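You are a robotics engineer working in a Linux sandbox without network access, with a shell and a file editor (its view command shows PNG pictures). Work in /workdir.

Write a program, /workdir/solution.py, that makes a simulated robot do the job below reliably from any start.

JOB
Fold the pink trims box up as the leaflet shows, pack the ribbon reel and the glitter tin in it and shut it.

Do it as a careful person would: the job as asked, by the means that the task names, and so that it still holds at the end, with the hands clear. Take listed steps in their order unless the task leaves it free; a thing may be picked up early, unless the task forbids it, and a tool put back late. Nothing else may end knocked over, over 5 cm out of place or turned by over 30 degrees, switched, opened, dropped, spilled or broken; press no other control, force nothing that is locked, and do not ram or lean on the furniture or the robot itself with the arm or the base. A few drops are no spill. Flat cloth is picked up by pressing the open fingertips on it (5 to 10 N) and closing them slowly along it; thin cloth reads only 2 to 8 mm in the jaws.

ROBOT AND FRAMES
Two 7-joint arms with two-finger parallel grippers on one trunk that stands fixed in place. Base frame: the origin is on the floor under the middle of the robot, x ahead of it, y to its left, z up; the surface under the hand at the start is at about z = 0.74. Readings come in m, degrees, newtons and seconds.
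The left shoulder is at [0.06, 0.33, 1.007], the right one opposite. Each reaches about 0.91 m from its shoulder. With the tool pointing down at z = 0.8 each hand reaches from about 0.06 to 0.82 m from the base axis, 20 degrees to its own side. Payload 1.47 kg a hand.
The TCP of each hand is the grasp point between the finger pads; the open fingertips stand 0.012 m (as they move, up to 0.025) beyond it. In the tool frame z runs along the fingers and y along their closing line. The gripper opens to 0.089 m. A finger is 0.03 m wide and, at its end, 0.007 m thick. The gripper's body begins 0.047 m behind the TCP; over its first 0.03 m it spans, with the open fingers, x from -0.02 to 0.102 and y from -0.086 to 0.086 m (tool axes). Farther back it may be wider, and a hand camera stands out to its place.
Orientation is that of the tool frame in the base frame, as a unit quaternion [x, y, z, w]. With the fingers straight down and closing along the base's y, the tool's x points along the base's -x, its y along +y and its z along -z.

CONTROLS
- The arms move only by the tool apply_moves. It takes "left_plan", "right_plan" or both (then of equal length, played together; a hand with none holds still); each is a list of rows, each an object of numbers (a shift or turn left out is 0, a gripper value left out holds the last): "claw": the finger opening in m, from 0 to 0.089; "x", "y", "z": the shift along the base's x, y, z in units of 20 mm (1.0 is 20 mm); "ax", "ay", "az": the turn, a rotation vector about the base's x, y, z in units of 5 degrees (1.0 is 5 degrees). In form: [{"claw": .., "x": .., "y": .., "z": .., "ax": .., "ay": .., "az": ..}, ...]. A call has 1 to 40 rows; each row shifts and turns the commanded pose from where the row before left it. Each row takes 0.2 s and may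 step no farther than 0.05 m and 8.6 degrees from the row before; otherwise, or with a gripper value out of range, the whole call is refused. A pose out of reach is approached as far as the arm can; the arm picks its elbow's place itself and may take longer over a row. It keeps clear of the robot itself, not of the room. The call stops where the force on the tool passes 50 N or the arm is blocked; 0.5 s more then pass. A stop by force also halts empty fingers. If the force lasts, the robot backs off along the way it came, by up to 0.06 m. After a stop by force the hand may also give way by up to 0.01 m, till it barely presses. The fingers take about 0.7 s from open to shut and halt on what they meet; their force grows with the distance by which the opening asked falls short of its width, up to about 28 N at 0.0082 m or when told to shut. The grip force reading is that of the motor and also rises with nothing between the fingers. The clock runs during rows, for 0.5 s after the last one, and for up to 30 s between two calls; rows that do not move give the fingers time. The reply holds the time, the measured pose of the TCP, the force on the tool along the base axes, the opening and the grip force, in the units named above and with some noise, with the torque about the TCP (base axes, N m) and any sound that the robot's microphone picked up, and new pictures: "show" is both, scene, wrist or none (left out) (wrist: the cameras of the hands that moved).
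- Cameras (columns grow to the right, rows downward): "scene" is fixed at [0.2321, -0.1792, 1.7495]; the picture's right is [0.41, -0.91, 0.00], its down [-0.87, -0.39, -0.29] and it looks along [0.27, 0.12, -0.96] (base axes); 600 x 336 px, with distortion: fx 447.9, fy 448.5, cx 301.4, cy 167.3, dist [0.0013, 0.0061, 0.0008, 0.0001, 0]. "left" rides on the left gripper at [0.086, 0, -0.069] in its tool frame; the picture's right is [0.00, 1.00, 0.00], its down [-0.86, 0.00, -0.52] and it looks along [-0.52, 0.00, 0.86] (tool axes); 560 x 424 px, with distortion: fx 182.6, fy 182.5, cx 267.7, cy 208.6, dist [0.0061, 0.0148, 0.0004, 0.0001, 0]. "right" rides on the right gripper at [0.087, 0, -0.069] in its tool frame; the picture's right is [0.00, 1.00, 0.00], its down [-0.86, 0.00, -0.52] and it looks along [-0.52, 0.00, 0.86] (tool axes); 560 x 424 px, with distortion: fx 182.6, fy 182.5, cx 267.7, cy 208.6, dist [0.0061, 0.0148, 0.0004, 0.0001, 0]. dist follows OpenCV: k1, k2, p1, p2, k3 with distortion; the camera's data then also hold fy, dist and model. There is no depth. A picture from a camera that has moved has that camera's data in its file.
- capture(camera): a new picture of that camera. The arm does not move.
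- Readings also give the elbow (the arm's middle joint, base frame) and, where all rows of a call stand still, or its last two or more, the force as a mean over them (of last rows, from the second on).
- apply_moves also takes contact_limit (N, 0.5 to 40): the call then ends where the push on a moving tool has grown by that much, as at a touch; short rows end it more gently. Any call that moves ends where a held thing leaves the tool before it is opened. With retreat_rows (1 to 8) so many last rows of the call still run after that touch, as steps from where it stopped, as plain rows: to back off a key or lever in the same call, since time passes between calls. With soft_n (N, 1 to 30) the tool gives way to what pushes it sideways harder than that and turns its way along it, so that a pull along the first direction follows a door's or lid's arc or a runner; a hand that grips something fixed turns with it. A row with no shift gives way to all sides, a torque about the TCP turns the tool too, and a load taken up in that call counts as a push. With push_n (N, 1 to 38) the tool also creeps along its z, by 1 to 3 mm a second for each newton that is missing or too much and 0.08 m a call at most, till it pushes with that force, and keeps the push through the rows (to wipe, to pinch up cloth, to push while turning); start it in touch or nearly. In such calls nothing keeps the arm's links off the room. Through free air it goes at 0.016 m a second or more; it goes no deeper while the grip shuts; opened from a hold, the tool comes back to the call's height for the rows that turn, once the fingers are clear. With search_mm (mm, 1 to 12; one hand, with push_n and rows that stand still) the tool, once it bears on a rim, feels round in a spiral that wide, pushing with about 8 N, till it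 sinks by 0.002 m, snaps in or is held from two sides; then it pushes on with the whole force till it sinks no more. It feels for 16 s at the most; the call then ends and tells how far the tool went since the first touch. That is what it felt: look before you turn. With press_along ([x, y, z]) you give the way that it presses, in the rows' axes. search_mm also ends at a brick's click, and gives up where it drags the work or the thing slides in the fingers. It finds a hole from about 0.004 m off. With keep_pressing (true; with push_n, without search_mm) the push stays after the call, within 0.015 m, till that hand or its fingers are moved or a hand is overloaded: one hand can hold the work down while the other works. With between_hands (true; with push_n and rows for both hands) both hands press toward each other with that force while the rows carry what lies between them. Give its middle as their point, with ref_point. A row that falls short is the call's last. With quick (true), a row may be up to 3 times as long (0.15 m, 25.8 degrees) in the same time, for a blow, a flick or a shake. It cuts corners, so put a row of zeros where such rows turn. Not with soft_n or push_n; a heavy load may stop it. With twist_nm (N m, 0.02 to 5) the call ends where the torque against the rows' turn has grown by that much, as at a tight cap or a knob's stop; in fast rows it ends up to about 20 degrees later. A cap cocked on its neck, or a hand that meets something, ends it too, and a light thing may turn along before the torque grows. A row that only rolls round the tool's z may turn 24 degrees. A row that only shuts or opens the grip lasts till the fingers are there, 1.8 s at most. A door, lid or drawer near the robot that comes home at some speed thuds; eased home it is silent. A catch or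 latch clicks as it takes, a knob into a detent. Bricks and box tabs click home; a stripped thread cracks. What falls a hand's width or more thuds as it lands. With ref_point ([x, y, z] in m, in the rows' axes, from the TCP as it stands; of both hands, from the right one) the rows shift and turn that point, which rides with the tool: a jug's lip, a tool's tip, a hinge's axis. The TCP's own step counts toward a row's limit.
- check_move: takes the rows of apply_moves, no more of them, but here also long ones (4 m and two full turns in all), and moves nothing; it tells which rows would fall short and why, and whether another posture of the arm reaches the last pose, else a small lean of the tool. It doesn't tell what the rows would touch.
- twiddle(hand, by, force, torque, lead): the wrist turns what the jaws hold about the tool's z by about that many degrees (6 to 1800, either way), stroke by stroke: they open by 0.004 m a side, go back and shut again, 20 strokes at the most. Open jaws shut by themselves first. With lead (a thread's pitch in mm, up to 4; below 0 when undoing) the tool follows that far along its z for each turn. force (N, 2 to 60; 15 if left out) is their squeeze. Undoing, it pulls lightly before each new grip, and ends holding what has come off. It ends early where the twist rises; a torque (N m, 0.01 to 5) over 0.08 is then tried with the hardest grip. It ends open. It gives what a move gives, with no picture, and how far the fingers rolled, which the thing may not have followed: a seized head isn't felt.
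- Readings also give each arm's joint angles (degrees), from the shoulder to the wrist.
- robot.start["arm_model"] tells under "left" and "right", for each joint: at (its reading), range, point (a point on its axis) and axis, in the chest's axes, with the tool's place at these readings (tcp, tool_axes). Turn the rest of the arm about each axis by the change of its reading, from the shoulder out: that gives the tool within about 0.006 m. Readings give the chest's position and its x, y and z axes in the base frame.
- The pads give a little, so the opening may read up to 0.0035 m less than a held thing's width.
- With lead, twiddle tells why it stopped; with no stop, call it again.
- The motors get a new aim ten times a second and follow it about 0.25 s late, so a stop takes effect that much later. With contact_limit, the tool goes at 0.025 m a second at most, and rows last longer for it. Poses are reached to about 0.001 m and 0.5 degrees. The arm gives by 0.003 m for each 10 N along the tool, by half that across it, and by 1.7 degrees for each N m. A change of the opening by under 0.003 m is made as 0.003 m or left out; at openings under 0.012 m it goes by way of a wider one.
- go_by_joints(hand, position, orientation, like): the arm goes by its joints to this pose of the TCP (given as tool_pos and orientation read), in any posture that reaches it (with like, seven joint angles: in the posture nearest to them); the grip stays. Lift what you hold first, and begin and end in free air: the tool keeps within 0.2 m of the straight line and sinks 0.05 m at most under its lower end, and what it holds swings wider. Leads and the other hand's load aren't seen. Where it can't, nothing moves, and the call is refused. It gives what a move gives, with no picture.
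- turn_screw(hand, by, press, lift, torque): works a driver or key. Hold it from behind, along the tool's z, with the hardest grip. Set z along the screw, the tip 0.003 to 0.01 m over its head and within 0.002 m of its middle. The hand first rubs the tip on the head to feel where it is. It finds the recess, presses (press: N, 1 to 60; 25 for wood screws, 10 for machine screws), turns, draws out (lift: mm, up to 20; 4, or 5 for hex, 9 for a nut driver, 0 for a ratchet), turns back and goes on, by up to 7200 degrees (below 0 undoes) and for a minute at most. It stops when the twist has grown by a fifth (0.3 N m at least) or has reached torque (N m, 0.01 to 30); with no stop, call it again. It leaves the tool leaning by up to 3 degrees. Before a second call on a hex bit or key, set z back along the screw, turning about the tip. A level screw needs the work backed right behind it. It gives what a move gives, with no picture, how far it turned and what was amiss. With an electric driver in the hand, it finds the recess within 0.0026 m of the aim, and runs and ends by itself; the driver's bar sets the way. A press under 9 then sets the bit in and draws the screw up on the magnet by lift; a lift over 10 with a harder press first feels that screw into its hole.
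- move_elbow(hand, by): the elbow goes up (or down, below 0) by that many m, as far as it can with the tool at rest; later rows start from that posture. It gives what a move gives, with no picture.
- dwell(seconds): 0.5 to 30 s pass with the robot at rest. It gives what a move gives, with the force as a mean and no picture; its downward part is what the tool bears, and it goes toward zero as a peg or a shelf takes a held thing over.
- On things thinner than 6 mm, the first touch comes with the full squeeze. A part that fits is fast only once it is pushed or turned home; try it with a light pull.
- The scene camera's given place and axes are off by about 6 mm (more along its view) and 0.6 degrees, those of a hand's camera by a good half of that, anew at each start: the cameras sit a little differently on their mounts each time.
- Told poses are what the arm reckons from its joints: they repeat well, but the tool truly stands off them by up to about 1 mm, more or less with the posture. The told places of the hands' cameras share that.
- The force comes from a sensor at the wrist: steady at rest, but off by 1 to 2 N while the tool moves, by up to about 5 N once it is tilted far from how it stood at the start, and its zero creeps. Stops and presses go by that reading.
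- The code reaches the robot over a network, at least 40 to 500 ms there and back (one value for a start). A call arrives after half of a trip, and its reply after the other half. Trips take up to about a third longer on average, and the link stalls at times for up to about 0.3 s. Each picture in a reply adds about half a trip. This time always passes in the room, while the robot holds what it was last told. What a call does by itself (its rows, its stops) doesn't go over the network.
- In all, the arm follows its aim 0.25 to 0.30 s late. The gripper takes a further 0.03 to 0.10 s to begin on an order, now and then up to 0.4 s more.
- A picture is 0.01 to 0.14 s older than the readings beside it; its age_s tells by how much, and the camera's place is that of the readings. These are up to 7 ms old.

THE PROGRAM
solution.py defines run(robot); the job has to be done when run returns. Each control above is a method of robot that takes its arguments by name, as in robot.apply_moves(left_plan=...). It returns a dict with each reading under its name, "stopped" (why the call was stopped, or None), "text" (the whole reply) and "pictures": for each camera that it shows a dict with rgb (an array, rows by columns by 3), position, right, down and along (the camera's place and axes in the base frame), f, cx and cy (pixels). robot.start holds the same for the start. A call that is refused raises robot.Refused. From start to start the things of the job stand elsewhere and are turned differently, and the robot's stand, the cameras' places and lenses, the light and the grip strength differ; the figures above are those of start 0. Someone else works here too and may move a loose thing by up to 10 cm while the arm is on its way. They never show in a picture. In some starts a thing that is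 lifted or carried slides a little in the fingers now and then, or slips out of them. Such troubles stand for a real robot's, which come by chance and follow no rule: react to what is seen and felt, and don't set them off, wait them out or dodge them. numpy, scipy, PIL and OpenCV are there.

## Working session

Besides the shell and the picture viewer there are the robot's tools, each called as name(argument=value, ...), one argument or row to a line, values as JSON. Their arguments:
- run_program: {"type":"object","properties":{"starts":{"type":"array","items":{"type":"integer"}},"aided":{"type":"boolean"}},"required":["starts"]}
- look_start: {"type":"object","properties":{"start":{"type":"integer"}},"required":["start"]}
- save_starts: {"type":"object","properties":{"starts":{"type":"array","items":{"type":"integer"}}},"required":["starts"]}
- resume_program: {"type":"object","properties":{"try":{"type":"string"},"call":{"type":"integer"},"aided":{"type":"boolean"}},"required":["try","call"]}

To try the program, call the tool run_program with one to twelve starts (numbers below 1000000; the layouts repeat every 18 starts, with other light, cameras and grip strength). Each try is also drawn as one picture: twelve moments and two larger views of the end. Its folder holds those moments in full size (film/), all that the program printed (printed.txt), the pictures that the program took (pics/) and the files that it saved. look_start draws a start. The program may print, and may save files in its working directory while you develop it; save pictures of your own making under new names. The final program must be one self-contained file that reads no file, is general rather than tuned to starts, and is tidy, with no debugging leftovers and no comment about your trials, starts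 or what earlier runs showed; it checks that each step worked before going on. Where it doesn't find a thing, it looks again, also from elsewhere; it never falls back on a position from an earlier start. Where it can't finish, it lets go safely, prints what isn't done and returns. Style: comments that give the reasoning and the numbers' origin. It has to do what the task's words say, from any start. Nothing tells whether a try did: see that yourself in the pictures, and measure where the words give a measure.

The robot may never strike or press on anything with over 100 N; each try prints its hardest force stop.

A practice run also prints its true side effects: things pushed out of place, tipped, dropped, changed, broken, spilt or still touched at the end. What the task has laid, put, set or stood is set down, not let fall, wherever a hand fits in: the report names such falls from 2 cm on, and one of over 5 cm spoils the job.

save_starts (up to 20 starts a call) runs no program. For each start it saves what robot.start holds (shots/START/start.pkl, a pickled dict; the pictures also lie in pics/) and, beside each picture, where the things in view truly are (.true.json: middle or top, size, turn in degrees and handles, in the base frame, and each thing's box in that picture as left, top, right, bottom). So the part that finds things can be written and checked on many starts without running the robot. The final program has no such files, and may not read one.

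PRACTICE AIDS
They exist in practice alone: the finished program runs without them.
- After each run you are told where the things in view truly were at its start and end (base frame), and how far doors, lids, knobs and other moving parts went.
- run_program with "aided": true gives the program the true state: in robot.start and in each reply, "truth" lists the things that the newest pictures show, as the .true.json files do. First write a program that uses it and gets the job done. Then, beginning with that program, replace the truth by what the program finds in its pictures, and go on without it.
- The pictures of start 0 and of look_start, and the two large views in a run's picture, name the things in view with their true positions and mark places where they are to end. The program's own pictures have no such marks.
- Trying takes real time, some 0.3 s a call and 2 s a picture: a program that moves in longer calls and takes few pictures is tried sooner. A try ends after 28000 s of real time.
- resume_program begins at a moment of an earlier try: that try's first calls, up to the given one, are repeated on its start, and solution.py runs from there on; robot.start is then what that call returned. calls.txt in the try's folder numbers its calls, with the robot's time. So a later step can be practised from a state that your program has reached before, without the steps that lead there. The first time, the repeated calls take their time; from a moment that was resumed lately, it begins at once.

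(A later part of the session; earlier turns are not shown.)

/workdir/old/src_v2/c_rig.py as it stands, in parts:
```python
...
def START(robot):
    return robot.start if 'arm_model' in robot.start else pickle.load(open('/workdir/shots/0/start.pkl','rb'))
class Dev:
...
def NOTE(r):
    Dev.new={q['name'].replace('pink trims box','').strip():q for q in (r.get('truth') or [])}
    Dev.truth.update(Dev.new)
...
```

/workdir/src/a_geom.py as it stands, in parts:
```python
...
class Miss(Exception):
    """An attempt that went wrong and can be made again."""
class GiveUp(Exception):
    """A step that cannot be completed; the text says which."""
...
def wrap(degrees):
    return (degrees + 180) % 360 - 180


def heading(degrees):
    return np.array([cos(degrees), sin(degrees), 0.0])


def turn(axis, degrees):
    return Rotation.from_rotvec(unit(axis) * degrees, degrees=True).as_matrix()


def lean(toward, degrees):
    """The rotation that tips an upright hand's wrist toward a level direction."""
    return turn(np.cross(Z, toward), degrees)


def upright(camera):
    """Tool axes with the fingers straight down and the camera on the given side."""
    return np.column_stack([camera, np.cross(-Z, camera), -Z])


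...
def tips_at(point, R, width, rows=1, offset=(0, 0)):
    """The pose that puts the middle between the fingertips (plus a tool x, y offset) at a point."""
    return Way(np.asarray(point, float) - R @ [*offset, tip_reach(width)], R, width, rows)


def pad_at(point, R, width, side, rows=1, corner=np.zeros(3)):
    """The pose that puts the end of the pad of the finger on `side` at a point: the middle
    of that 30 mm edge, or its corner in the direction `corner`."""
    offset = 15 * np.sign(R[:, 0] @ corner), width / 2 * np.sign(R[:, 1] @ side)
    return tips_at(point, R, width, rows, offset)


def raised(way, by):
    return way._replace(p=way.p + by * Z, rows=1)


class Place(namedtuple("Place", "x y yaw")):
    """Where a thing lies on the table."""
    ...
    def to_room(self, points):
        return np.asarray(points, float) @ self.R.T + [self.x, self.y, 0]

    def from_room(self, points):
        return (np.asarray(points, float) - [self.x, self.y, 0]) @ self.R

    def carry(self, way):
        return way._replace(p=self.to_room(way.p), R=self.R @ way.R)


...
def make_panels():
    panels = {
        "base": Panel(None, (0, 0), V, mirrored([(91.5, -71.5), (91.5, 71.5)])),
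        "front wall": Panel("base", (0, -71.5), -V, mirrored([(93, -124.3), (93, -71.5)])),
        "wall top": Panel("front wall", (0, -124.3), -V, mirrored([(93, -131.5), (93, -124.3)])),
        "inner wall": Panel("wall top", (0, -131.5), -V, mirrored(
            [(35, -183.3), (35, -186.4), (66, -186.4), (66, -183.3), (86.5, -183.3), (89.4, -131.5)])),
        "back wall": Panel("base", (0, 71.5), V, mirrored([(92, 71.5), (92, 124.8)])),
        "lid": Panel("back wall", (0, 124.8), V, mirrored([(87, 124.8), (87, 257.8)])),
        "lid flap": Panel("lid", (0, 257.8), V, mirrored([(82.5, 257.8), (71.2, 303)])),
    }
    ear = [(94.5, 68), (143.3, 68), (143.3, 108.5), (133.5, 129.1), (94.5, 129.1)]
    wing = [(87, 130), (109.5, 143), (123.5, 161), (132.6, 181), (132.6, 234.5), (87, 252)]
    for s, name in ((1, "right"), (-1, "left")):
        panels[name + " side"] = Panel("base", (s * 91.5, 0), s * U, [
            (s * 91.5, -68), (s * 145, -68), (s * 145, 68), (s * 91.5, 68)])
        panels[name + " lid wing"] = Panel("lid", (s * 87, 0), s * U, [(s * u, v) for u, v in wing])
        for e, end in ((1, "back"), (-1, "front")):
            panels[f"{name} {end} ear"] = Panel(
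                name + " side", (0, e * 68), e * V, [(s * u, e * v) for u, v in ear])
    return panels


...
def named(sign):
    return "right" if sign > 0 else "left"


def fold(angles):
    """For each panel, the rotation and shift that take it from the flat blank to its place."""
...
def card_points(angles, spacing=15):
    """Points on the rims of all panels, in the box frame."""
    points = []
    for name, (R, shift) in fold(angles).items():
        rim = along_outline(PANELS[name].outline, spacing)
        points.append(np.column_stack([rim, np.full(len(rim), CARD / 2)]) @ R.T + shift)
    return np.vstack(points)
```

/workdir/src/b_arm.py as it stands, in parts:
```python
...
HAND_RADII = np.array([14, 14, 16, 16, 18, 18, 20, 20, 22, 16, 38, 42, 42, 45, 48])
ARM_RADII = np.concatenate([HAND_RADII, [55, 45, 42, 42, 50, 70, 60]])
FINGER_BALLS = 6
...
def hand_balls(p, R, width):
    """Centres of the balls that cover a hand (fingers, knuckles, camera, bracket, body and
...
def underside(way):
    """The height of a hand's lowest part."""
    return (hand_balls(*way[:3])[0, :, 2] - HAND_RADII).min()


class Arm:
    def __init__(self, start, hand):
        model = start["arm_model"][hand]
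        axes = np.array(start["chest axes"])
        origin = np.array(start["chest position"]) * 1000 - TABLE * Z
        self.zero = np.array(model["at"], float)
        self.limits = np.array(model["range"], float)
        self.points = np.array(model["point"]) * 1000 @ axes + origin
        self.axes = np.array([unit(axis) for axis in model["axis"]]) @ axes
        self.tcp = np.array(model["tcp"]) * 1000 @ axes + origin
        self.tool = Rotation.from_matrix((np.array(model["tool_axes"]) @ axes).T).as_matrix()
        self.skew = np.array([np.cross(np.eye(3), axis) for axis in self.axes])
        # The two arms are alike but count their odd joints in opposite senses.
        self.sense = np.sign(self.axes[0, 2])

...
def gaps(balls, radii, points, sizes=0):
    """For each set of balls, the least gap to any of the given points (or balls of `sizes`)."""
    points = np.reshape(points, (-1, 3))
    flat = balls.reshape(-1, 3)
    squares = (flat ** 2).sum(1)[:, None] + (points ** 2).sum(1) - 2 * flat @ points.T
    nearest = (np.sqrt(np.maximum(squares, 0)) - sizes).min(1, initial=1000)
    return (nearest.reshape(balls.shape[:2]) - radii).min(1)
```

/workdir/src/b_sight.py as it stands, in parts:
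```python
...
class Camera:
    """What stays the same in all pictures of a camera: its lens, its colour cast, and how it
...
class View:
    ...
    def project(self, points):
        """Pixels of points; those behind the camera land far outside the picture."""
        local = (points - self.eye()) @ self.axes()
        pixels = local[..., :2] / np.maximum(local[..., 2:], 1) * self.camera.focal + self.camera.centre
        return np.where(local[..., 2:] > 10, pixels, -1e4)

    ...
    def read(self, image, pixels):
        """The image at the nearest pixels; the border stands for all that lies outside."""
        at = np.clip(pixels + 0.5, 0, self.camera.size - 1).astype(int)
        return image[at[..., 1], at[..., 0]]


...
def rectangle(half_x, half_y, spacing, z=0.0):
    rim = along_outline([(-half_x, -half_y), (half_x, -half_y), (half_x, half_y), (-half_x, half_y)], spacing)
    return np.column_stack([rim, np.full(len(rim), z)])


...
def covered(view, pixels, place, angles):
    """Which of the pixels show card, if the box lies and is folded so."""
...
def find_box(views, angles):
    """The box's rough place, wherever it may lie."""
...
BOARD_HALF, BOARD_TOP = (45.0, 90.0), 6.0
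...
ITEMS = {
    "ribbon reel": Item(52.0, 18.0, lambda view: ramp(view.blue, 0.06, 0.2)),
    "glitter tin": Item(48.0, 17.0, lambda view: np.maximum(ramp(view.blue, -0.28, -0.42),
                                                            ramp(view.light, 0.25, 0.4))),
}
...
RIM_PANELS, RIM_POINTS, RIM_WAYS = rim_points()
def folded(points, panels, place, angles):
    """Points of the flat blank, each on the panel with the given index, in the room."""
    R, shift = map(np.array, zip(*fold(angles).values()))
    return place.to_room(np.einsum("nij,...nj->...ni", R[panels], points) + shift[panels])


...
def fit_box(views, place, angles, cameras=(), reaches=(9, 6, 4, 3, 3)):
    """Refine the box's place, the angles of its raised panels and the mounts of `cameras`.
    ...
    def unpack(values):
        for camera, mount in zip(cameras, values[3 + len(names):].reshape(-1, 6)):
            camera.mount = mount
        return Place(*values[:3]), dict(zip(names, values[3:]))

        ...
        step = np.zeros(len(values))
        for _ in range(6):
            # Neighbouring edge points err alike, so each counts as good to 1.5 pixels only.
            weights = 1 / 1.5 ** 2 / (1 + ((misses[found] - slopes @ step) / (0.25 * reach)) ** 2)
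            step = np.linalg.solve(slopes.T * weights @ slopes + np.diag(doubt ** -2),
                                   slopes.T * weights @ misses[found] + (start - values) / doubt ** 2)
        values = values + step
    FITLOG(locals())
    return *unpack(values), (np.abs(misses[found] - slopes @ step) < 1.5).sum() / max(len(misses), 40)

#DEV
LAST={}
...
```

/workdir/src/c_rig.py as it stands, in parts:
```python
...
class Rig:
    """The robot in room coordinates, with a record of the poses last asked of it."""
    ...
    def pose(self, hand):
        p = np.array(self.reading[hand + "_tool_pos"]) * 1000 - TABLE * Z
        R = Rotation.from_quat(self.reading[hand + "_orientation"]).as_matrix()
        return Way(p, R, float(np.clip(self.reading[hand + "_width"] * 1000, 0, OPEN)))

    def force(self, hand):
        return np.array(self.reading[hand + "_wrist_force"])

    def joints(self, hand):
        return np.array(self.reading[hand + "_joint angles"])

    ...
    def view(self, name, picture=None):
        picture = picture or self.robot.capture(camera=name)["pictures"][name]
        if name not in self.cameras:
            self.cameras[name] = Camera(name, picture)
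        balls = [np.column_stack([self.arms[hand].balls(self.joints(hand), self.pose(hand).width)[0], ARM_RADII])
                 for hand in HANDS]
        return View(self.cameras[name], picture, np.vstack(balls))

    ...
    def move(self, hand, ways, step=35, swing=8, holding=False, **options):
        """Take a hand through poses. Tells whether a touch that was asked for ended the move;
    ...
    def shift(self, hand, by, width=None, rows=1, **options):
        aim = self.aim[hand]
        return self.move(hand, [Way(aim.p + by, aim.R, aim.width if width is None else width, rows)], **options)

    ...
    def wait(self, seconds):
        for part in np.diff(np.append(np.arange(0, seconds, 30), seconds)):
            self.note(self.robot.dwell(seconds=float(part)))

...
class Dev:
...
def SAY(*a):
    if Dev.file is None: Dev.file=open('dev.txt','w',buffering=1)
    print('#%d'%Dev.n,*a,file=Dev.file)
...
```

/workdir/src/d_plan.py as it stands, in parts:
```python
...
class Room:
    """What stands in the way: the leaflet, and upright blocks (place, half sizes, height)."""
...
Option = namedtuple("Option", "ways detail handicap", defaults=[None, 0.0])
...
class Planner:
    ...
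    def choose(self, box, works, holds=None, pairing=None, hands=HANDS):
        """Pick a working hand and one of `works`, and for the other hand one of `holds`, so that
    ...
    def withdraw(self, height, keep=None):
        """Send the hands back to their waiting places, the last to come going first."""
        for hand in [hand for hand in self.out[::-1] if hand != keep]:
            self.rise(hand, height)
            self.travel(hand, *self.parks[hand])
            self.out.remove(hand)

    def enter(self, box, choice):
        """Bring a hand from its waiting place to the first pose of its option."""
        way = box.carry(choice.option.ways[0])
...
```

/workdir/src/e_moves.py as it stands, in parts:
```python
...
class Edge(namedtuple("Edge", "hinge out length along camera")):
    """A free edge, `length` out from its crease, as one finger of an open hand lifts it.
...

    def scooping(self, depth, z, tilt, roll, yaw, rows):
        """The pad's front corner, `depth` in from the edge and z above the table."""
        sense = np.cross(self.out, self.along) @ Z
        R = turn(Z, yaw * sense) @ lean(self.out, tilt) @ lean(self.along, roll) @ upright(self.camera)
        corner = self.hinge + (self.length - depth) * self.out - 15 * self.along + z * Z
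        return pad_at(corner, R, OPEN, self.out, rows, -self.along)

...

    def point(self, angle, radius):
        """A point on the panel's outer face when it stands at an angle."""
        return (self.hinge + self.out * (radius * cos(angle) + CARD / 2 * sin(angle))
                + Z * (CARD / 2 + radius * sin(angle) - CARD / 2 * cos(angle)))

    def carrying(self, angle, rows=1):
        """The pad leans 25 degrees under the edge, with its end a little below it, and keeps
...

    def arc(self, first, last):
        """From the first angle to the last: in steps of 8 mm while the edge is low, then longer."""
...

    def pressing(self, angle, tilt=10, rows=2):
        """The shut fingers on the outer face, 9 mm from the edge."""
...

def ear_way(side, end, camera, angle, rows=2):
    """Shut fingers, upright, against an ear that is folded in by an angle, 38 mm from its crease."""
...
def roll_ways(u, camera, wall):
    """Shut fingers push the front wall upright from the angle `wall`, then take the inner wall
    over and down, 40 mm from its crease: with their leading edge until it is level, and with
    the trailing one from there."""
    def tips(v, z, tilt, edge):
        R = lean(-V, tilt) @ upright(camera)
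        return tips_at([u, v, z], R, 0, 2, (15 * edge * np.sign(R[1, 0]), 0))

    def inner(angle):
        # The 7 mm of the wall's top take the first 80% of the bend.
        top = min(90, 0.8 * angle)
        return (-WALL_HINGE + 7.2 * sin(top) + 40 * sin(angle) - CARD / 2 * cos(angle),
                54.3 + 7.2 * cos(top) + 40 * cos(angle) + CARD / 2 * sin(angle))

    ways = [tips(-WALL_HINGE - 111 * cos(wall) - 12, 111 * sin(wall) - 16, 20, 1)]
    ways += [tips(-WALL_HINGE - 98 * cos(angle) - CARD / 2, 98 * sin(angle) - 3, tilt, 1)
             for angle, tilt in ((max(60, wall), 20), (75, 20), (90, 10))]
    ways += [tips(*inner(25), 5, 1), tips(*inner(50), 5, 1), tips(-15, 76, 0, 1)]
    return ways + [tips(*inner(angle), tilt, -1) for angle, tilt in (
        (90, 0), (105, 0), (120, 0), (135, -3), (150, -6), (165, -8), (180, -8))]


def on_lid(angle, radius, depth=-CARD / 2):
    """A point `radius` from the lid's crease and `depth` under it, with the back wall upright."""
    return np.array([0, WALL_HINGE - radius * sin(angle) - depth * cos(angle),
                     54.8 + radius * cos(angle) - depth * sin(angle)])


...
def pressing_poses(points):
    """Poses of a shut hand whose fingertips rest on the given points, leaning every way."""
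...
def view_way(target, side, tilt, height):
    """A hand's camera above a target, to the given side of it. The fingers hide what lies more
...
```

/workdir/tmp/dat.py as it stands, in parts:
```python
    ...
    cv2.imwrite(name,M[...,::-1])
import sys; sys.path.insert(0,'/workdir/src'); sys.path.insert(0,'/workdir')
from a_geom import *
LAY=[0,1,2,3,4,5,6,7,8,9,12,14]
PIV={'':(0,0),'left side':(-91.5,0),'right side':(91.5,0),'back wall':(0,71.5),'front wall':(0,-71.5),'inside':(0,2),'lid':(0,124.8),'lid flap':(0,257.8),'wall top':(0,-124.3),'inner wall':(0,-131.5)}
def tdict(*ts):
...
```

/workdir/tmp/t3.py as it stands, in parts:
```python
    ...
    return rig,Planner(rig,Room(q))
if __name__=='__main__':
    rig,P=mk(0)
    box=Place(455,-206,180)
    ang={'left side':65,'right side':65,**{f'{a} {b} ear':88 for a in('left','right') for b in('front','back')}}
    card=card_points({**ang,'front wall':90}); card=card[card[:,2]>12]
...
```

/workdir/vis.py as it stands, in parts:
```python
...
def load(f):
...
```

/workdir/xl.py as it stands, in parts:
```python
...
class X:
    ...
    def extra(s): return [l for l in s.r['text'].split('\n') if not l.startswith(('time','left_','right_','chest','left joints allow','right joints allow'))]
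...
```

```bash
cd /workdir && python - <<'E'
s=open('/workdir/src/e_moves.py').read()
a=s.index("    def scooping(self"); b=s.index("    def point(self")
s=s[:a]+'''    def scooping(self, corner, depth, z, tilt, roll, yaw, rows):
        """The pad's front (-1) or rear (1) corner, `depth` in from the edge and z above the table."""
        sense = np.cross(self.out, self.along) @ Z
        R = turn(Z, yaw * sense) @ lean(self.out, tilt) @ lean(self.along, roll) @ upright(self.camera)
        point = self.hinge + (self.length - depth) * self.out + 15 * corner * self.along + z * Z
        return pad_at(point, R, OPEN, self.out, rows, corner * self.along)

    def beside(self, depth, z):
        """The pad faces the edge, with its front corner lowest and nearest."""
        return self.scooping(-1, depth, z, 10, -3, -5, 3)

    def under(self, depth, z):
        """Card that lies flat offers no gap. But pressed against the edge, the front corner
        lifts it by friction as the finger rolls; the rear corner stays on the table, is then
        turned in under the lifted edge, and takes it on its leaning pad."""
        return [self.scooping(-1, depth, z + 30 * sin(14), 13, 14, -5, 3),
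                self.scooping(1, depth + 1, z + 1.3, 22, 14, 3, 2),
                self.scooping(1, depth + 2.5, z + 4, 25, 7, 2, 2)]

'''+s[b:]
open('/workdir/src/e_moves.py','w').write(s)
s=open('/workdir/src/b_sight.py').read()
s=s.replace("""    return *unpack(values), (np.abs(misses[found] - slopes @ step) < 1.5).sum() / max(len(misses), 40)
""",'''    return *unpack(values), ((np.abs(misses[found] - slopes @ step) < 1.5).sum() + 3) / (len(misses) + 4)


def likeliest(views, place, angles, states):
    """Of several ways in which some panels may stand, the one whose silhouette matches best.
    The first is the one expected, and wins where the pictures cannot tell."""
    scores = np.zeros(len(states))
    names = [name for name, frames in zip(PANELS, zip(*(fold({**angles, **state}).values() for state in states)))
             if any(not np.allclose(R, frames[0][0]) for R, _ in frames)]
    moving = np.isin(RIM_PANELS, [list(PANELS).index(name) for name in names])
    swept = np.vstack([folded(RIM_POINTS[moving], RIM_PANELS[moving], place, {**angles, **state}) for state in states])
    for view in views:
        corners = np.clip(view.project(swept), 0, view.camera.size)
        pixels = np.array(list(product(*map(np.arange, corners.min(0), corners.max(0), (2, 2))))).reshape(-1, 2)
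        evidence = view.read(view.free, pixels) * (2 * view.read(view.pink, pixels) - 1)
        scores += [evidence @ covered(view, pixels, place, {**angles, **state}) for state in states]
    STATELOG(states, scores)  #DEV
    scores[0] += 5
    return states[scores.argmax()]
''')
s+="def STATELOG(states,scores): LAST['states']=states; LAST['scores']=scores.copy()\n"
open('/workdir/src/b_sight.py','w').write(s)
E
cat > src/f_job.py <<'E'
from e_moves import *

# ---------------------------------------------------------------------------------------
# The work.

ATTEMPTS = 5
DOWN = [0.0, 0.0, -1.0]
# Where the hands look from when a thing is not in the pictures so far.
LOOKOUTS = [((430, -180), U), ((430, 150), U), ((620, -150), -U), ((600, 150), -U), ((380, -380), U)]
ROLLED = {"front wall": 90, "wall top": 80, "inner wall": 99}
PACKED_AT = {"ribbon reel": (36, 2), "glitter tin": (-36, 2)}


class Bench:
    """Looking, holding and moving the box: what all steps have in common."""

    def __init__(self, robot):
        self.rig, self.room = Rig(robot), Room()
        self.planner = Planner(self.rig, self.room)
        self.box = None
        self.angles = {}  # of the panels that are off the table
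        self.outcomes = []  # how the last attempt may have left them, the hoped-for way first
        self.pinching = None  # the hand that has a side between its fingers, and that side
        self.table_front = 0.0  # the table is known to reach so near to the robot
        self.attempt = 0
        self.dice = np.random.default_rng(0)

    def angle(self, name):
        return self.angles.get(name, 0)

    def go(self, hand, ways, **options):
        return self.rig.move(hand, [self.box.carry(way) for way in ways], **options)

    def top(self):
        """A height at which a hand passes over the card."""
        return max(card_points(self.angles)[:, 2].max(), 25) + 55

    def hover(self, way, top=None):
        return raised(way, (top or self.top()) - underside(way))

    def let_go(self):
        """Free the card and send both hands away."""
        if self.pinching:
            hand = self.pinching[0]
            self.planner.withdraw(self.top(), keep=hand)
            self.rig.shift(hand, 0, 46, rows=4)
            self.pinching = None
        self.planner.withdraw(self.top())

    # -- looking

    def look_at(self, target, sides, height=300, hands=HANDS):
        """A picture of a spot in the room from above, if possible from one of the given sides."""
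        options = [Option([view_way(np.array([*target[:2], 0]), heading(angle), tilt, height)], heading(angle),
                          0.4 * tilt + 15 * (1 - max(heading(angle) @ side for side in sides)))
                   for angle, tilt in product(range(0, 360, 15), (0, 15, 30))]
        choice, _ = self.planner.choose(Place(0, 0, 0), options, hands=hands)
        self.planner.withdraw(self.top())
        self.planner.enter(Place(0, 0, 0), choice)
        return self.rig.view(choice.hand)

    def seek(self, what, find, least, views):
        """Find a thing in the views, or else in further ones taken from elsewhere."""
        place, score = find(views)
        for target, side in LOOKOUTS:
            if score >= least:
                break
            views = [*views[-2:], self.look_at(target, [side])]
            place, score = find(views)
        SAY('seek', what, np.array(place), '%.2f' % score)  #DEV
        if score < least:
            raise GiveUp(f"the {what} is nowhere to be seen")
        return place

    def look_round(self):
        """Find everything. The flat blank, seen from several sides, also tells how the cameras
        sit on their mounts."""
        self.let_go()
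        views = [self.rig.view("scene")]
        box = self.seek("box", lambda views: find_box(views, {}), 0.85, views)
        self.room.leaflet = self.seek("leaflet", find_leaflet, 0.55, views)
        middle = box.to_room(60 * V)
        for hand, angle in product(HANDS, (0, 120, 240)):
            views.append(self.look_at(middle, [heading(angle)], hands=[hand]))
        box = find_box(views[1:], {})[0]
        box, _, share = fit_box(views, box, {}, list(self.rig.cameras.values()), (16, 12, 9, 6, 4, 3, 3))
        SEEN(self, 'calib', box, {}, share, views)  #DEV
        if share < 0.85:
            raise Miss("the pictures of the blank do not agree")
        self.room.leaflet = self.seek("leaflet", find_leaflet, 0.55, views)
        board = self.seek("board", find_board, 0.7, views)
        board = self.seek("board", find_board, 0.7, [self.look_at(board, [U, -U], 260)])
        self.room.blocks["board"] = board, BOARD_HALF, BOARD_TOP + max(item.height for item in ITEMS.values())
        self.table_front = min(board.to_room(rectangle(*BOARD_HALF, 90))[:, 0].min(), box.x - 110)
        self.box = box

    def survey(self):
        """With the hands away, see where the box is and what the last attempt did to it."""
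        self.let_go()
        for _ in range(3):
            views = [self.rig.view("scene"), self.look_at(self.box.to_room(50 * V), [self.box.R @ U, self.box.R @ -U])]
            angles = {**self.angles, **(self.outcomes or [{}])[0]}
            box = fit_box(views, self.box, angles)[0]
            if self.outcomes:
                angles.update(likeliest(views, box, angles, self.outcomes))
            box, fitted, share = fit_box(views, box, angles)
            SEEN(self, 'survey', box, fitted, share, views)  #DEV
            if share > 0.7:
                self.box, self.angles, self.outcomes = box, angles, []
                return
            self.box = self.seek("box", lambda views: find_box(views, angles), 0.7, views)
            self.let_go()
        raise GiveUp("the box does not look as it should")

    def glance(self, hand):
        """From just above the work: is the box still there, and exactly where?"""
        angles = dict(self.angles)
        if self.pinching:
            angles[named(self.pinching[1]) + " side"] = 90
        views = [self.rig.view(hand)]
        box, fitted, share = fit_box(views, self.box, angles, reaches=(12, 9, 6, 4, 3))
        SEEN(self, 'glance', box, fitted, share, views)  #DEV
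        if share < 0.55 or np.linalg.norm(self.box.from_room([box.x, box.y, 0])) > 15:
            raise Miss("the box is not where it was")
        self.box = box

    # -- holding

    def raised_card(self, sweeps):
        card = np.vstack([card_points({**self.angles, **state}, 12) for state in ({}, *sweeps)])
        return card[card[:, 2] > 12]

    def presses(self, points, sweeps):
        """Ways of pressing on one of the points, clear of the card in the states `sweeps`."""
        poses, top = list(pressing_poses(np.array(points, float))), self.top()
        room = gaps(hand_balls(*zip(*(way[:3] for way, _, _ in poses))), HAND_RADII, self.raised_card(sweeps))
        return [Option([self.hover(way, top), way], Hold(point, 0), 0.12 * tilt + max(0, 20 - 2 * gap))
                for (way, point, tilt), gap in zip(poses, room) if gap > 0]

    def pinches(self, sides, spots, toward, tilts, sweeps=(), width=56):
        """Ways of pinching a side at one of the spots (v, z), the hand leaning along it."""
        options, top = [], self.top()
        for side in sides:
            card = self.raised_card([{**state, named(side) + " side": 90} for state in ({}, *sweeps)])
            # The fingers straddle their own wall, upright or still leaning outward.
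            others = card[card[:, 0] * side < SIDE_HINGE - 14]
            for (v, z), tilt, camera in product(spots, tilts, (V, -V)):
                point, R = np.array([side * SIDE_HINGE, v, z]), lean(toward, tilt) @ upright(camera)
                wide, shut = tips_at(point + 3 * side * U, R, width), tips_at(point, R, 0, 3)
                balls = hand_balls(*zip(wide[:3], shut[:3]))
                gap = min(gaps(balls[:, :FINGER_BALLS], HAND_RADII[:FINGER_BALLS] - 3, others).min(),
                          gaps(balls[:, FINGER_BALLS:], HAND_RADII[FINGER_BALLS:], card).min())
                if gap > -2:
                    options.append(Option([self.hover(wide, top), wide, shut], Hold(point, side),
                                          0.12 * abs(tilt) + max(0, 10 - 2 * gap)))
        return options

    def press(self, hand, pose, force):
        if self.go(hand, [raised(pose, 62)]) or self.go(hand, [raised(pose, 3)], contact_limit=5):
            raise Miss("the holding hand met something on its way down")
        free = self.rig.force(hand)
        press = dict(push_n=force, keep_pressing=True, press_along=DOWN)
        self.rig.shift(hand, 0, rows=4, **press)
        # A leaning hand also pushes sideways, which would use up the friction; it gives 1 mm for 2 N.
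        self.rig.shift(hand, (self.rig.force(hand) - free) * [0.5, 0.5, 0], rows=3, **press)

    def pinch(self, hand, side, wide, shut):
        if self.go(hand, [raised(wide, 45)]) or self.go(hand, [wide], contact_limit=5):
            raise Miss("the holding hand met something on its way down")
        self.pinching = hand, side
        # The fingertips reach farther as they close, so the hand backs off step by step.
        closing = [Way(wide.p + (shut.p - wide.p) * np.sqrt(part), wide.R, wide.width * (1 - part))
                   for part in (0.2, 0.4, 0.6, 0.75)]
        self.go(hand, [*closing, shut])
        if not 1.5 < self.rig.pose(hand).width < 7:
            raise Miss("the fingers did not get hold of the side")

    def set_up(self, works, holds=None, pairing=None, press=22):
        """Choose how to do a thing, take hold of the box and bring the working hand over it.
        Later attempts add chance to the handicaps, so that they try other ways."""
        def shaken(options):
            return [option._replace(handicap=option.handicap + self.dice.uniform(0, 8 * self.attempt))
                    for option in options]

        top = self.top()
        works = [option._replace(ways=[self.hover(option.ways[0], top), *option.ways]) for option in works]
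        work, hold = self.planner.choose(self.box, shaken(works), holds and shaken(holds), pairing)
        PLANNED(self, work, hold)  #DEV
        self.planner.withdraw(top)
        if hold:
            self.planner.enter(self.box, hold)
            self.glance(hold.hand)
            if hold.option.detail.side:
                self.pinch(hold.hand, hold.option.detail.side, *hold.option.ways[1:])
            else:
                self.press(hold.hand, hold.option.ways[1], press)
        self.planner.enter(self.box, work)
        self.glance(work.hand)
        self.go(work.hand, work.option.ways[:1])
        return work.hand, work.option.detail

    # -- moving the box

    def awkwardness(self, places):
        """For rows of x, y and yaw: roughly the mm by which the box is off a handy place."""
        x, y, yaw = np.transpose(places)
        card = card_points(self.angles, 25)
        # The fingers need room beside the edges that are still to be lifted.
        card[:, :2] *= 1 + 25 / np.linalg.norm(card[:, :2], axis=1, keepdims=True)
        c, s = cos(yaw)[:, None], sin(yaw)[:, None]
        spots = np.dstack([x[:, None] + c * card[:, 0] - s * card[:, 1], y[:, None] + s * card[:, 0] + c * card[:, 1],
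                           np.tile(card[:, 2], (len(x), 1))])
        crowding = np.maximum(0, 20 - self.room.gaps(spots).min(1))
        cramping = np.maximum(0, 225 + self.room.leaflet.from_room(np.column_stack([x, y, 0 * x]))[:, 0])
        overhang = np.maximum(0, self.table_front + 110 - x)
        return (np.abs(x - 450) + np.abs(y + 60 * cos(yaw)) + 4 * np.abs(wrap(2 * yaw) / 2)
                + 6 * crowding + 2 * cramping + 6 * overhang)

    def handy_place(self):
        """Where the box had better be for both hands, or None if it is nearly as good as it lies."""
        yaw = self.box.yaw - wrap(2 * self.box.yaw) / 2
        places = np.array([self.box, *product(range(340, 700, 10), range(-360, 120, 10), [yaw])])
        costs = self.awkwardness(places)
        return Place(*places[costs.argmin()]) if costs.min() < costs[0] - 45 else None

    def drag(self, goal):
        """Take the box by a raised side and slide it, by a detour if need be."""
        card = card_points(self.angles, 25)
        start, end = np.array(self.box), np.array(goal)
        parts = np.linspace(0, 1, 7)[1:, None]
        routes = [start + (end - start) * parts + 4 * parts * (1 - parts) * [*bulge, 0]
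                  for bulge in product((0, -20, 20, -45), (0, -25, 25, -55))]
        route = max(routes, key=lambda route: min(12, *(
            self.room.gaps(Place(*place).to_room(card)).min() for place in route[:-1])))

        def along(way):
            return [Way(self.box.from_room(place.to_room(way.p)), self.box.R.T @ place.R @ way.R, way.width)
                    for place in map(Place._make, route)]

        sides = [side for side in (1, -1) if self.angle(named(side) + " side") > 55]
        pinches = self.pinches(sides, [(0, 28)], V, (0, -20, 20), width=46)
        hand, (side, wide, shut) = self.set_up([
            Option([wide, shut, *along(shut)[1::2], along(above)[-1]], (hold.side, wide, shut), handicap)
            for (above, wide, shut), hold, handicap in pinches])
        self.pinch(hand, side, wide, shut)
        self.go(hand, along(raised(shut, 0.5)), step=15, swing=2)
        self.box = goal

    def until(self, what, done, attempt):
        """Make attempts at a step until it is seen to be done."""
        for self.attempt in range(ATTEMPTS):
            if done():
                return
            STEP(self, what)  #DEV
            try:
                goal = self.handy_place() if self.angles.get("left side", 0) + self.angles.get("right side", 0) > 55 else None
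                if goal:
                    self.drag(goal)
                    self.survey()
                attempt()
            except Miss as miss:
                print(f"{what}: {miss}")
                SAY('MISS', miss)  #DEV
            self.survey()
        if not done():
            raise GiveUp(f"{what} failed {ATTEMPTS} times")


Hold = namedtuple("Hold", "point side")


def lever(holds):
    """A handicap for holding where the push on an edge would turn the box about the hold."""
    points = np.array([option.detail.point for option in holds])
    return lambda work: 0.1 * np.abs(np.cross(points - work.detail.hinge, work.detail.out)[:, 2])


class Job(Bench):
    """The leaflet's steps. A crease springs back by about half of the most that it was bent; by
    42% if it is kept there for 5 s, and by 40% after 20 s. So panels are bent too far and kept so."""

    def expect(self, name, hoped):
        self.outcomes = [{name: angle} for angle in sorted({hoped, *range(0, 121, 10)}, key=lambda a: abs(a - hoped))]

    def edges(self, hinges, out, length, peak, extra=lambda edge: []):
        """The ways of lifting an edge at one of several places."""
        along = np.cross(Z, out)
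        edges = [Edge(np.array(hinge), out, length, a * along, c * along)
                 for hinge, a, c in product(hinges, (1, -1), (1, -1))]
        return [Option([edge.beside(-5, 0), *edge.under(5, 0)[:2],
                        *map(edge.carrying, np.linspace(30, peak, 3)), *extra(edge)], edge) for edge in edges]

    def lift(self, hand, edge, now, peak, load):
        """Get a finger under an edge that stands at the angle `now`, and carry it up to `peak`."""
        first = np.degrees(np.arcsin(15 / edge.length))
        if now > first:
            start = edge.carrying(now)
            start = start._replace(p=start.p + 20 * edge.out)
            self.go(hand, [self.hover(start), start, *edge.arc(now, peak)])
            return
        # The arm's reckoning is good to 1 mm, a third of the card, so the table is felt for.
        self.go(hand, [edge.beside(-8, 8)])
        free = self.rig.force(hand)
        for z in (0.6, -0.1, -0.8, -1.5):
            self.go(hand, [edge.beside(-6, z)])
            touch = (self.rig.force(hand) - free)[2]
            if touch > 0.8:
                z += (touch - 0.5) / 3.3  # the arm gives 1 mm for 3.3 N along the tool
                break
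        else:
            z = -0.5  # this edge lies beyond the table's
        depth = 1.5 + load / 1.6  # and 1 mm for 1.6 N across it
        for _ in range(4):
            self.go(hand, [edge.beside(depth, z)])
            push = (self.rig.force(hand) - free) @ self.box.R @ edge.out
            if push > load - 1.2:
                break
            depth += (load - push) / 1.6
        else:
            raise Miss("the finger found no edge to lift")
        self.go(hand, edge.under(depth, z) + edge.arc(first, peak))

    def ease_off(self, hand, edge, peak, last):
        """Let a panel back slowly, for a sudden release undoes some of the crease."""
        self.go(hand, [edge.carrying(angle, 2) for angle in np.arange(peak - 12, last - 12, -12)])

    def fold_side(self, side):
        name, out = named(side) + " side", side * U
        holds = self.presses([(-side * u, v, CARD) for u in (0, 30) for v in (-40, 0, 40)], [{name: 90}, {name: 130}])
        hinges = [SIDE_HINGE * out + v * V for v in (-25, 25)]
        hand, edge = self.set_up(self.edges(hinges, out, SIDE_EDGE - SIDE_HINGE, 130), holds, lever(holds))
        self.expect(name, 77)
        self.lift(hand, edge, self.angle(name), 130, 5.5)  # beyond 135 degrees the ears jam
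        self.rig.wait(12)
        self.ease_off(hand, edge, 130, 60)

    def fold_a_side(self):
        """The first side is the one nearer to the robot, unless that fails."""
        self.fold_side(-np.sign(cos(self.box.yaw)) * (-1) ** self.attempt)

    def fold_ear(self, side, end):
        """Front ears must stay short of 90 degrees, to leave room for the inner wall."""
        name = f"{named(side)} {'back' if end > 0 else 'front'} ear"
        peak = 155 if end > 0 else 142
        holds = self.pinches([side], [(-end * v, 28) for v in (15, 30)], -end * V, (20, 32, 44))
        hand, camera = self.set_up([Option([ear_way(side, end, heading(a), angle) for angle in (-25, 60, peak)], heading(a))
                                    for a in range(0, 360, 45)], holds)
        self.expect(name, round(0.57 * peak))
        self.go(hand, [ear_way(side, end, camera, angle) for angle in np.linspace(-25, peak, 11)])
        self.rig.wait(4)
        self.go(hand, [ear_way(side, end, camera, angle) for angle in np.linspace(peak - 15, 60, 6)])

    def raise_front_wall(self):
        holds = self.pinches((1, -1), [(0, 26), (18, 26)], V, (20, 32, 44), [{"front wall": 90}])
        hinges = [u * U - WALL_HINGE * V for u in (-15, 15)]
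        hand, edge = self.set_up(self.edges(hinges, -V, FRONT_EDGE - WALL_HINGE, 90), holds, lever(holds))
        self.expect("front wall", 42)
        self.lift(hand, edge, self.angle("front wall"), 90, 4)
        self.ease_off(hand, edge, 90, 30)

    def roll_wall(self):
        """Roll the inner wall over. Its tabs then scrape along the base, which takes some 16 N,
        so the push is made near the side that is held."""
        wall = self.angle("front wall")
        holds = self.pinches((1, -1), [(0, 26), (18, 26)], V, (20, 32, 44), [{"front wall": 90}])
        points = np.array([option.detail.point for option in holds])
        works = [Option(roll_ways(u, camera, wall)[::3], (u, camera))
                 for u, camera in product((-40, -20, 0, 20, 40), (V, -V))]
        hand, (u, camera) = self.set_up(works, holds, lambda work: 0.3 * np.abs(points[:, 0] - work.detail[0]))
        self.outcomes = [ROLLED] + [{"front wall": a, "wall top": b, "inner wall": c} for a in (30, 45, 60, 75)
                                    for b, c in ((0, 0), (30, 10), (55, 35))]
        ways = roll_ways(u, camera, wall)
        self.go(hand, ways[:1])
        free = self.rig.force(hand)
        for way in ways[1:]:
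            self.go(hand, [way], show="wrist")  #DEV
        for _ in range(9):
            self.rig.shift(hand, self.box.R @ [0, -3, 0.4], rows=2, show="wrist")
            if (self.rig.force(hand) - free) @ self.box.R @ V > 19:
                break
        self.rig.shift(hand, self.box.R @ [0, 25, 0], rows=4, show="wrist")

    def seat_tabs(self):
        """Squeeze the two walls together, then press on their top until the tabs click home."""
        wall = np.array([0, -68.0, 0])
        hand, R = self.set_up([Option([tips_at(wall + 18 * Z, upright(camera), 40)], upright(camera))
                               for camera in (U, -U)])
        if self.go(hand, [tips_at(wall + 18 * Z, R, 40)], contact_limit=5):
            raise Miss("the fingers met the wall on their way down")
        self.go(hand, [tips_at(wall + 18 * Z, R, 20, 3), tips_at(wall + 18 * Z, R, 0, 4)])
        self.go(hand, [tips_at(wall + 18 * Z, R, 30, 4), tips_at(wall + 80 * Z, R, 30), tips_at(wall + 80 * Z, R, 0, 4),
                       tips_at(wall + 2 * V + 62 * Z, R, 0)])
        self.go(hand, [tips_at(wall + 2 * V + 42 * Z, R, 0)], contact_limit=14, show="wrist")

    def fold_on_lid(self, name, hinges, length, points, peak, extra=lambda edge: []):
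        """Lift a panel of the lid, which is pressed down meanwhile or it would come up too."""
        holds = self.presses(points, [{name: angle} for angle in (90, 130, 170)])
        hand, edge = self.set_up(self.edges(hinges, PANELS[name].out, length, peak, extra), holds, lever(holds), 25)
        self.expect(name, 77)
        self.lift(hand, edge, self.angle(name), peak, 6.5)
        return hand, edge

    def fold_wing(self, side):
        """A wing that leans out at all would land on top of the side, so it is bent right over."""
        name = named(side) + " lid wing"
        hand, edge = self.fold_on_lid(
            name, [side * WING_HINGE * U + 208 * V], WING_EDGE - WING_HINGE,
            [(-side * u, v, CARD) for u in (15, 40) for v in (160, 190, 220)], 120, lambda edge: [edge.pressing(174, 5)])
        self.expect(name, 95)
        self.ease_off(hand, edge, 120, 50)
        outside = edge.pressing(35, 15)
        outside = outside._replace(p=outside.p + 14 * edge.out)
        self.go(hand, [raised(edge.carrying(45), 45), raised(outside, 50)._replace(rows=5), outside])
        self.go(hand, [*(edge.pressing(angle, 15) for angle in (60, 85, 110, 135)), edge.pressing(148),
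                       edge.pressing(161, 5), edge.pressing(174, 5), raised(edge.pressing(174, 5), -3)])
        self.rig.wait(2.5)
        self.go(hand, [edge.pressing(angle) for angle in (150, 130, 110, 95, 80, 65)])

    def fold_flap(self):
        """The flap is left leaning out: only its friction on the front wall keeps the lid shut."""
        hand, edge = self.fold_on_lid("lid flap", [FLAP_HINGE * V], FLAP_EDGE - FLAP_HINGE,
                                      [(u, v, CARD) for u in (-25, 0, 25) for v in (150, 175)], 130)
        self.rig.wait(10)
        self.ease_off(hand, edge, 130, 60)

    def fold_up(self):
        def up(*names, least):
            return lambda: any(self.angle(name) >= least for name in names)

        self.until("folding up a side", up("left side", "right side", least=60), self.fold_a_side)
        for side in (1, -1):
            self.until(f"folding up the {named(side)} side", up(named(side) + " side", least=60),
                       lambda: self.fold_side(side))
        for side, (end, word) in product((1, -1), ((-1, "front"), (1, "back"))):
            name = f"{named(side)} {word} ear"
            self.until(f"folding in the {name}", up(name, least=60), lambda: self.fold_ear(side, end))
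        self.until("raising the front wall", up("front wall", least=25), self.raise_front_wall)
        self.until("rolling the inner wall over", up("inner wall", least=90), self.roll_wall)
        self.angles.update({name: 90 for name in self.angles if name.endswith(("side", "front ear"))})
        self.until("pressing the tabs into their slots", lambda: self.rig.clicks >= 2, self.seat_tabs)
        for side in (1, -1):
            name = named(side) + " lid wing"
            self.until(f"folding up the {name}", up(name, least=85), lambda: self.fold_wing(side))
        self.until("folding up the lid flap", up("lid flap", least=60), self.fold_flap)

#DEV
from devlog import *
E
cat > src/devlog.py <<'E'
import time,pickle,json,os
from e_moves import *
PIV={'':(0,0),'left side':(-91.5,0),'right side':(91.5,0),'back wall':(0,71.5),'front wall':(0,-71.5),'inside':(0,2),'lid':(0,124.8),'lid flap':(0,257.8),'wall top':(0,-124.3),'inner wall':(0,-131.5)}
def tplace(T):
    A=[];B=[]
    for n,p in PIV.items():
        if n in T:
            q=T[n]; c=q.get('pivot') or q.get('centre') or q.get('top')
            if abs(p[1])>100 and c[2]>0.743: continue
            A.append(p); B.append(np.array(c[:2])*1000)
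    if len(A)<3:
        q=T.get(''); return q and Place(q['centre'][0]*1000,q['centre'][1]*1000,q['yaw'])
    A=np.array(A)@[1,1j]; B=np.array(B)@[1,1j]
    th=np.angle(((B-B.mean())*(A-A.mean()).conj()).sum()); o=B.mean()-np.exp(1j*th)*A.mean()
    return Place(o.real,o.imag,np.degrees(th))
def tdict(*ts): return {q['name'].replace('pink trims box','').strip():q for t in ts for q in (t or [])}
T0=time.time()
def SEEN(job,what,box,fitted,share,views):
    T=tdict(*[getattr(v,'truth',None) for v in views]); B=tplace(T)
    ab=lambda n:''.join(w[0] for w in n.split()).upper() if ' ' in n else n
    o='%s %.0f %.0f %.1f share %.2f/%d'%(what,*box,share,len(LAST['misses']))
    if B: o+=' err%s %.1f'%(B.from_room([box.x,box.y,0])[:2],wrap(box.yaw-B.yaw))
    if what!='glance': o+=' | '+' '.join('%s=%s/%s'%(ab(n),'%.0f'%fitted[n] if n in fitted else '-','%.0f'%T[n]['now'] if n in T and 'now' in T[n] else '?') for n in PANELS if n in fitted or abs(T.get(n,{}).get('now',0))>1.5)
    if what=='survey' and job.outcomes:
        i=np.argsort(-LAST['scores'])[:3]; o+=' | best '+' '.join('%s:%.0f'%('/'.join('%d'%a for a in LAST['states'][k].values()),LAST['scores'][k]-LAST['scores'][0]) for k in i)
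    SAY(o)
    if Dev.keep:
        os.makedirs('seen',exist_ok=True)
        pickle.dump(dict(what=what,box=tuple(job.box or box),angles=dict(job.angles),outcomes=job.outcomes,pinching=job.pinching,views=[v.raw for v in views],cams={n:(c.mount,c.grey) for n,c in job.rig.cameras.items()}),open('seen/%03d_%s.pkl'%(Dev.n,what),'wb'))
def PLANNED(job,work,hold):
    d=work.option.detail
    o='plan %s %s score %.0f'%(work.hand,('hinge%s along%s cam%s'%(d.hinge[:2],d.along[:2],d.camera[:2]) if isinstance(d,Edge) else ''),job.planner.score)
    if hold: w=hold.option.ways[-1]; o+=' least %.0f hold %s z%s x%s'%(job.planner.least,hold.option.detail.point,(w.R[:,2]*100).round(),(w.R[:,0]*100).round())
    SAY(o)
    if Dev.scan: raise StopIteration
def STEP(job,what):
    SAY('=====',what,job.attempt,'real %.0f sim %.0f'%(time.time()-T0,job.rig.reading['time']))
    save(job)
    if Dev.stop and Dev.stop in what: raise GiveUp('dev stop')
def save(job):
    os.makedirs('state',exist_ok=True)
    st={k:v for k,v in vars(job).items() if k not in('rig','planner','room')}
    pickle.dump(dict(job=st,room=vars(job.room),out=job.planner.out,aim=job.rig.aim,clicks=job.rig.clicks,cams={n:(c.mount,c.grey) for n,c in job.rig.cameras.items()},reading={k:v for k,v in job.rig.reading.items() if k not in('pictures','truth')},model=Dev.model),open('state/%03d.pkl'%Dev.n,'wb'))
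Dev.keep=True; Dev.scan=False; Dev.stop=None; Dev.model=None
class Spy:
    """counts calls, remembers truth"""
    def __init__(s,robot,state=None):
        s._r=robot; s.Refused=robot.Refused; s.start=dict(robot.start)
        if state: s.start={**state['reading'],**state['model']}
        Dev.model={k:s.start[k] for k in('arm_model','chest axes','chest position')}
    def __getattr__(s,n):
        f=getattr(s._r,n)
        def g(**k):
            Dev.n+=1
            r=f(**k)
            if r.get('pictures'): Dev.new=tdict(r.get('truth')); Dev.last=r
            return r
        return g
_view=Rig.view
def view(self,name,picture=None):
    picture=picture or self.robot.capture(camera=name)['pictures'][name]
    if name not in self.cameras and name in getattr(Dev,'cams',{}):
        c=self.cameras[name]=Camera(name,picture); c.mount,c.grey=Dev.cams[name]
    v=_view(self,name,picture); v.truth=Dev.last.get('truth'); v.name=name
    p=dict(picture); p['png']=cv2.imencode('.png',p.pop('rgb'))[1]
    v.raw=dict(cam=name,pic=p,truth=v.truth,balls=np.vstack([np.column_stack([self.arms[h].balls(self.joints(h),self.pose(h).width)[0],ARM_RADII]) for h in HANDS]))
    return v
Rig.view=view
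def make(Job,robot,run=None,call=0):
    import glob
    st=pickle.load(open(glob.glob('/workdir/runs/%s/state/%03d.pkl'%(run,call))[0],'rb')) if run else None
    Dev.n=call; job=Dev.job=Job(Spy(robot,st))
    if st:
        vars(job).update(st['job']); vars(job.room).update(st['room']); job.planner.out=st['out']; job.rig.aim=st['aim']; job.rig.clicks=st['clicks']; Dev.cams=st['cams']
    return job
E
cat > tmp/scan.py <<'E'
import sys; sys.path.insert(0,'/workdir/src')
import f_job; from f_job import *
import c_rig,time
Dev.scan=True; Dev.file=open('/dev/null','w')
class RB:
    Refused=Exception
    start=pickle.load(open('/workdir/shots/0/start.pkl','rb'))
S={'left side':77,'right side':77}; E={f'{a} {b} ear':85 for a in('left','right') for b in('front','back')}
T={**{k:90 for k in {**S,**E}},**ROLLED}; W={'left lid wing':95,'right lid wing':95}
def sub(d,*ks): return {k:v for k,v in d.items() if k not in ks}
OPS={'sR':({},lambda j:j.fold_side(1)),'sL':({'right side':77},lambda j:j.fold_side(-1)),
 'eRF':(S,lambda j:j.fold_ear(1,-1)),'eRB':({**S,'right front ear':82},lambda j:j.fold_ear(1,1)),
 'eLF':({**S,**sub(E,'left front ear','left back ear')},lambda j:j.fold_ear(-1,-1)),'eLB':({**S,**sub(E,'left back ear')},lambda j:j.fold_ear(-1,1)),
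 'wall':({**S,**E},lambda j:j.raise_front_wall()),'roll':({**S,**E,'front wall':42},lambda j:j.roll_wall()),'seat':(T,lambda j:j.seat_tabs()),
 'wR':(T,lambda j:j.fold_wing(1)),'wL':({**T,'right lid wing':95},lambda j:j.fold_wing(-1)),'flap':({**T,**W},lambda j:j.fold_flap()),
 'lid':({**T,**W,'lid flap':77},lambda j:j.shut_lid())}
def score(op,box,leaf,board=None):
    j=Job(RB()); j.box=box; j.room.leaflet=leaf; j.angles=dict(OPS[op][0])
    if board: j.room.blocks['board']=board,BOARD_HALF,24
    j.planner.least=99
    try: OPS[op][1](j)
    except StopIteration: return '%2.0f/%2.0f'%(j.planner.score,j.planner.least)
    except Miss: return ' --  '
if __name__=='__main__':
    ops=sys.argv[1].split(',')
    for x,y,yaw in eval(sys.argv[2]):
        t=time.time(); print(x,y,yaw,' '.join('%s %s'%(o,score(o,Place(x,y,yaw),Place(x+225,y-50,0))) for o in ops),'t%.0f'%(time.time()-t),flush=True)
E
cd tmp; export OMP_NUM_THREADS=1 OPENBLAS_NUM_THREADS=1; python scan.py sR,sL,eRF,eRB,eLF,eLB,wall,roll,seat,wR,wL,flap "[(450,-200,180),(450,-90,180)]"
```

```text
450 -200 180 sR 27/35 sL 26/35 eRF 28/32 eRB 19/22 eLF 33/35 eLB 33/35 wall 22/35 roll 13/34 seat 35/99 wR -10/ 1 wL 26/35 flap 24/35 t10
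450 -90 180 sR 24/35 sL 27/35 eRF 30/33 eRB 23/28 eLF 33/35 eLB 33/35 wall 21/34 roll 16/35 seat 35/99 wR 22/27 wL 30/35 flap 23/33 t12
```

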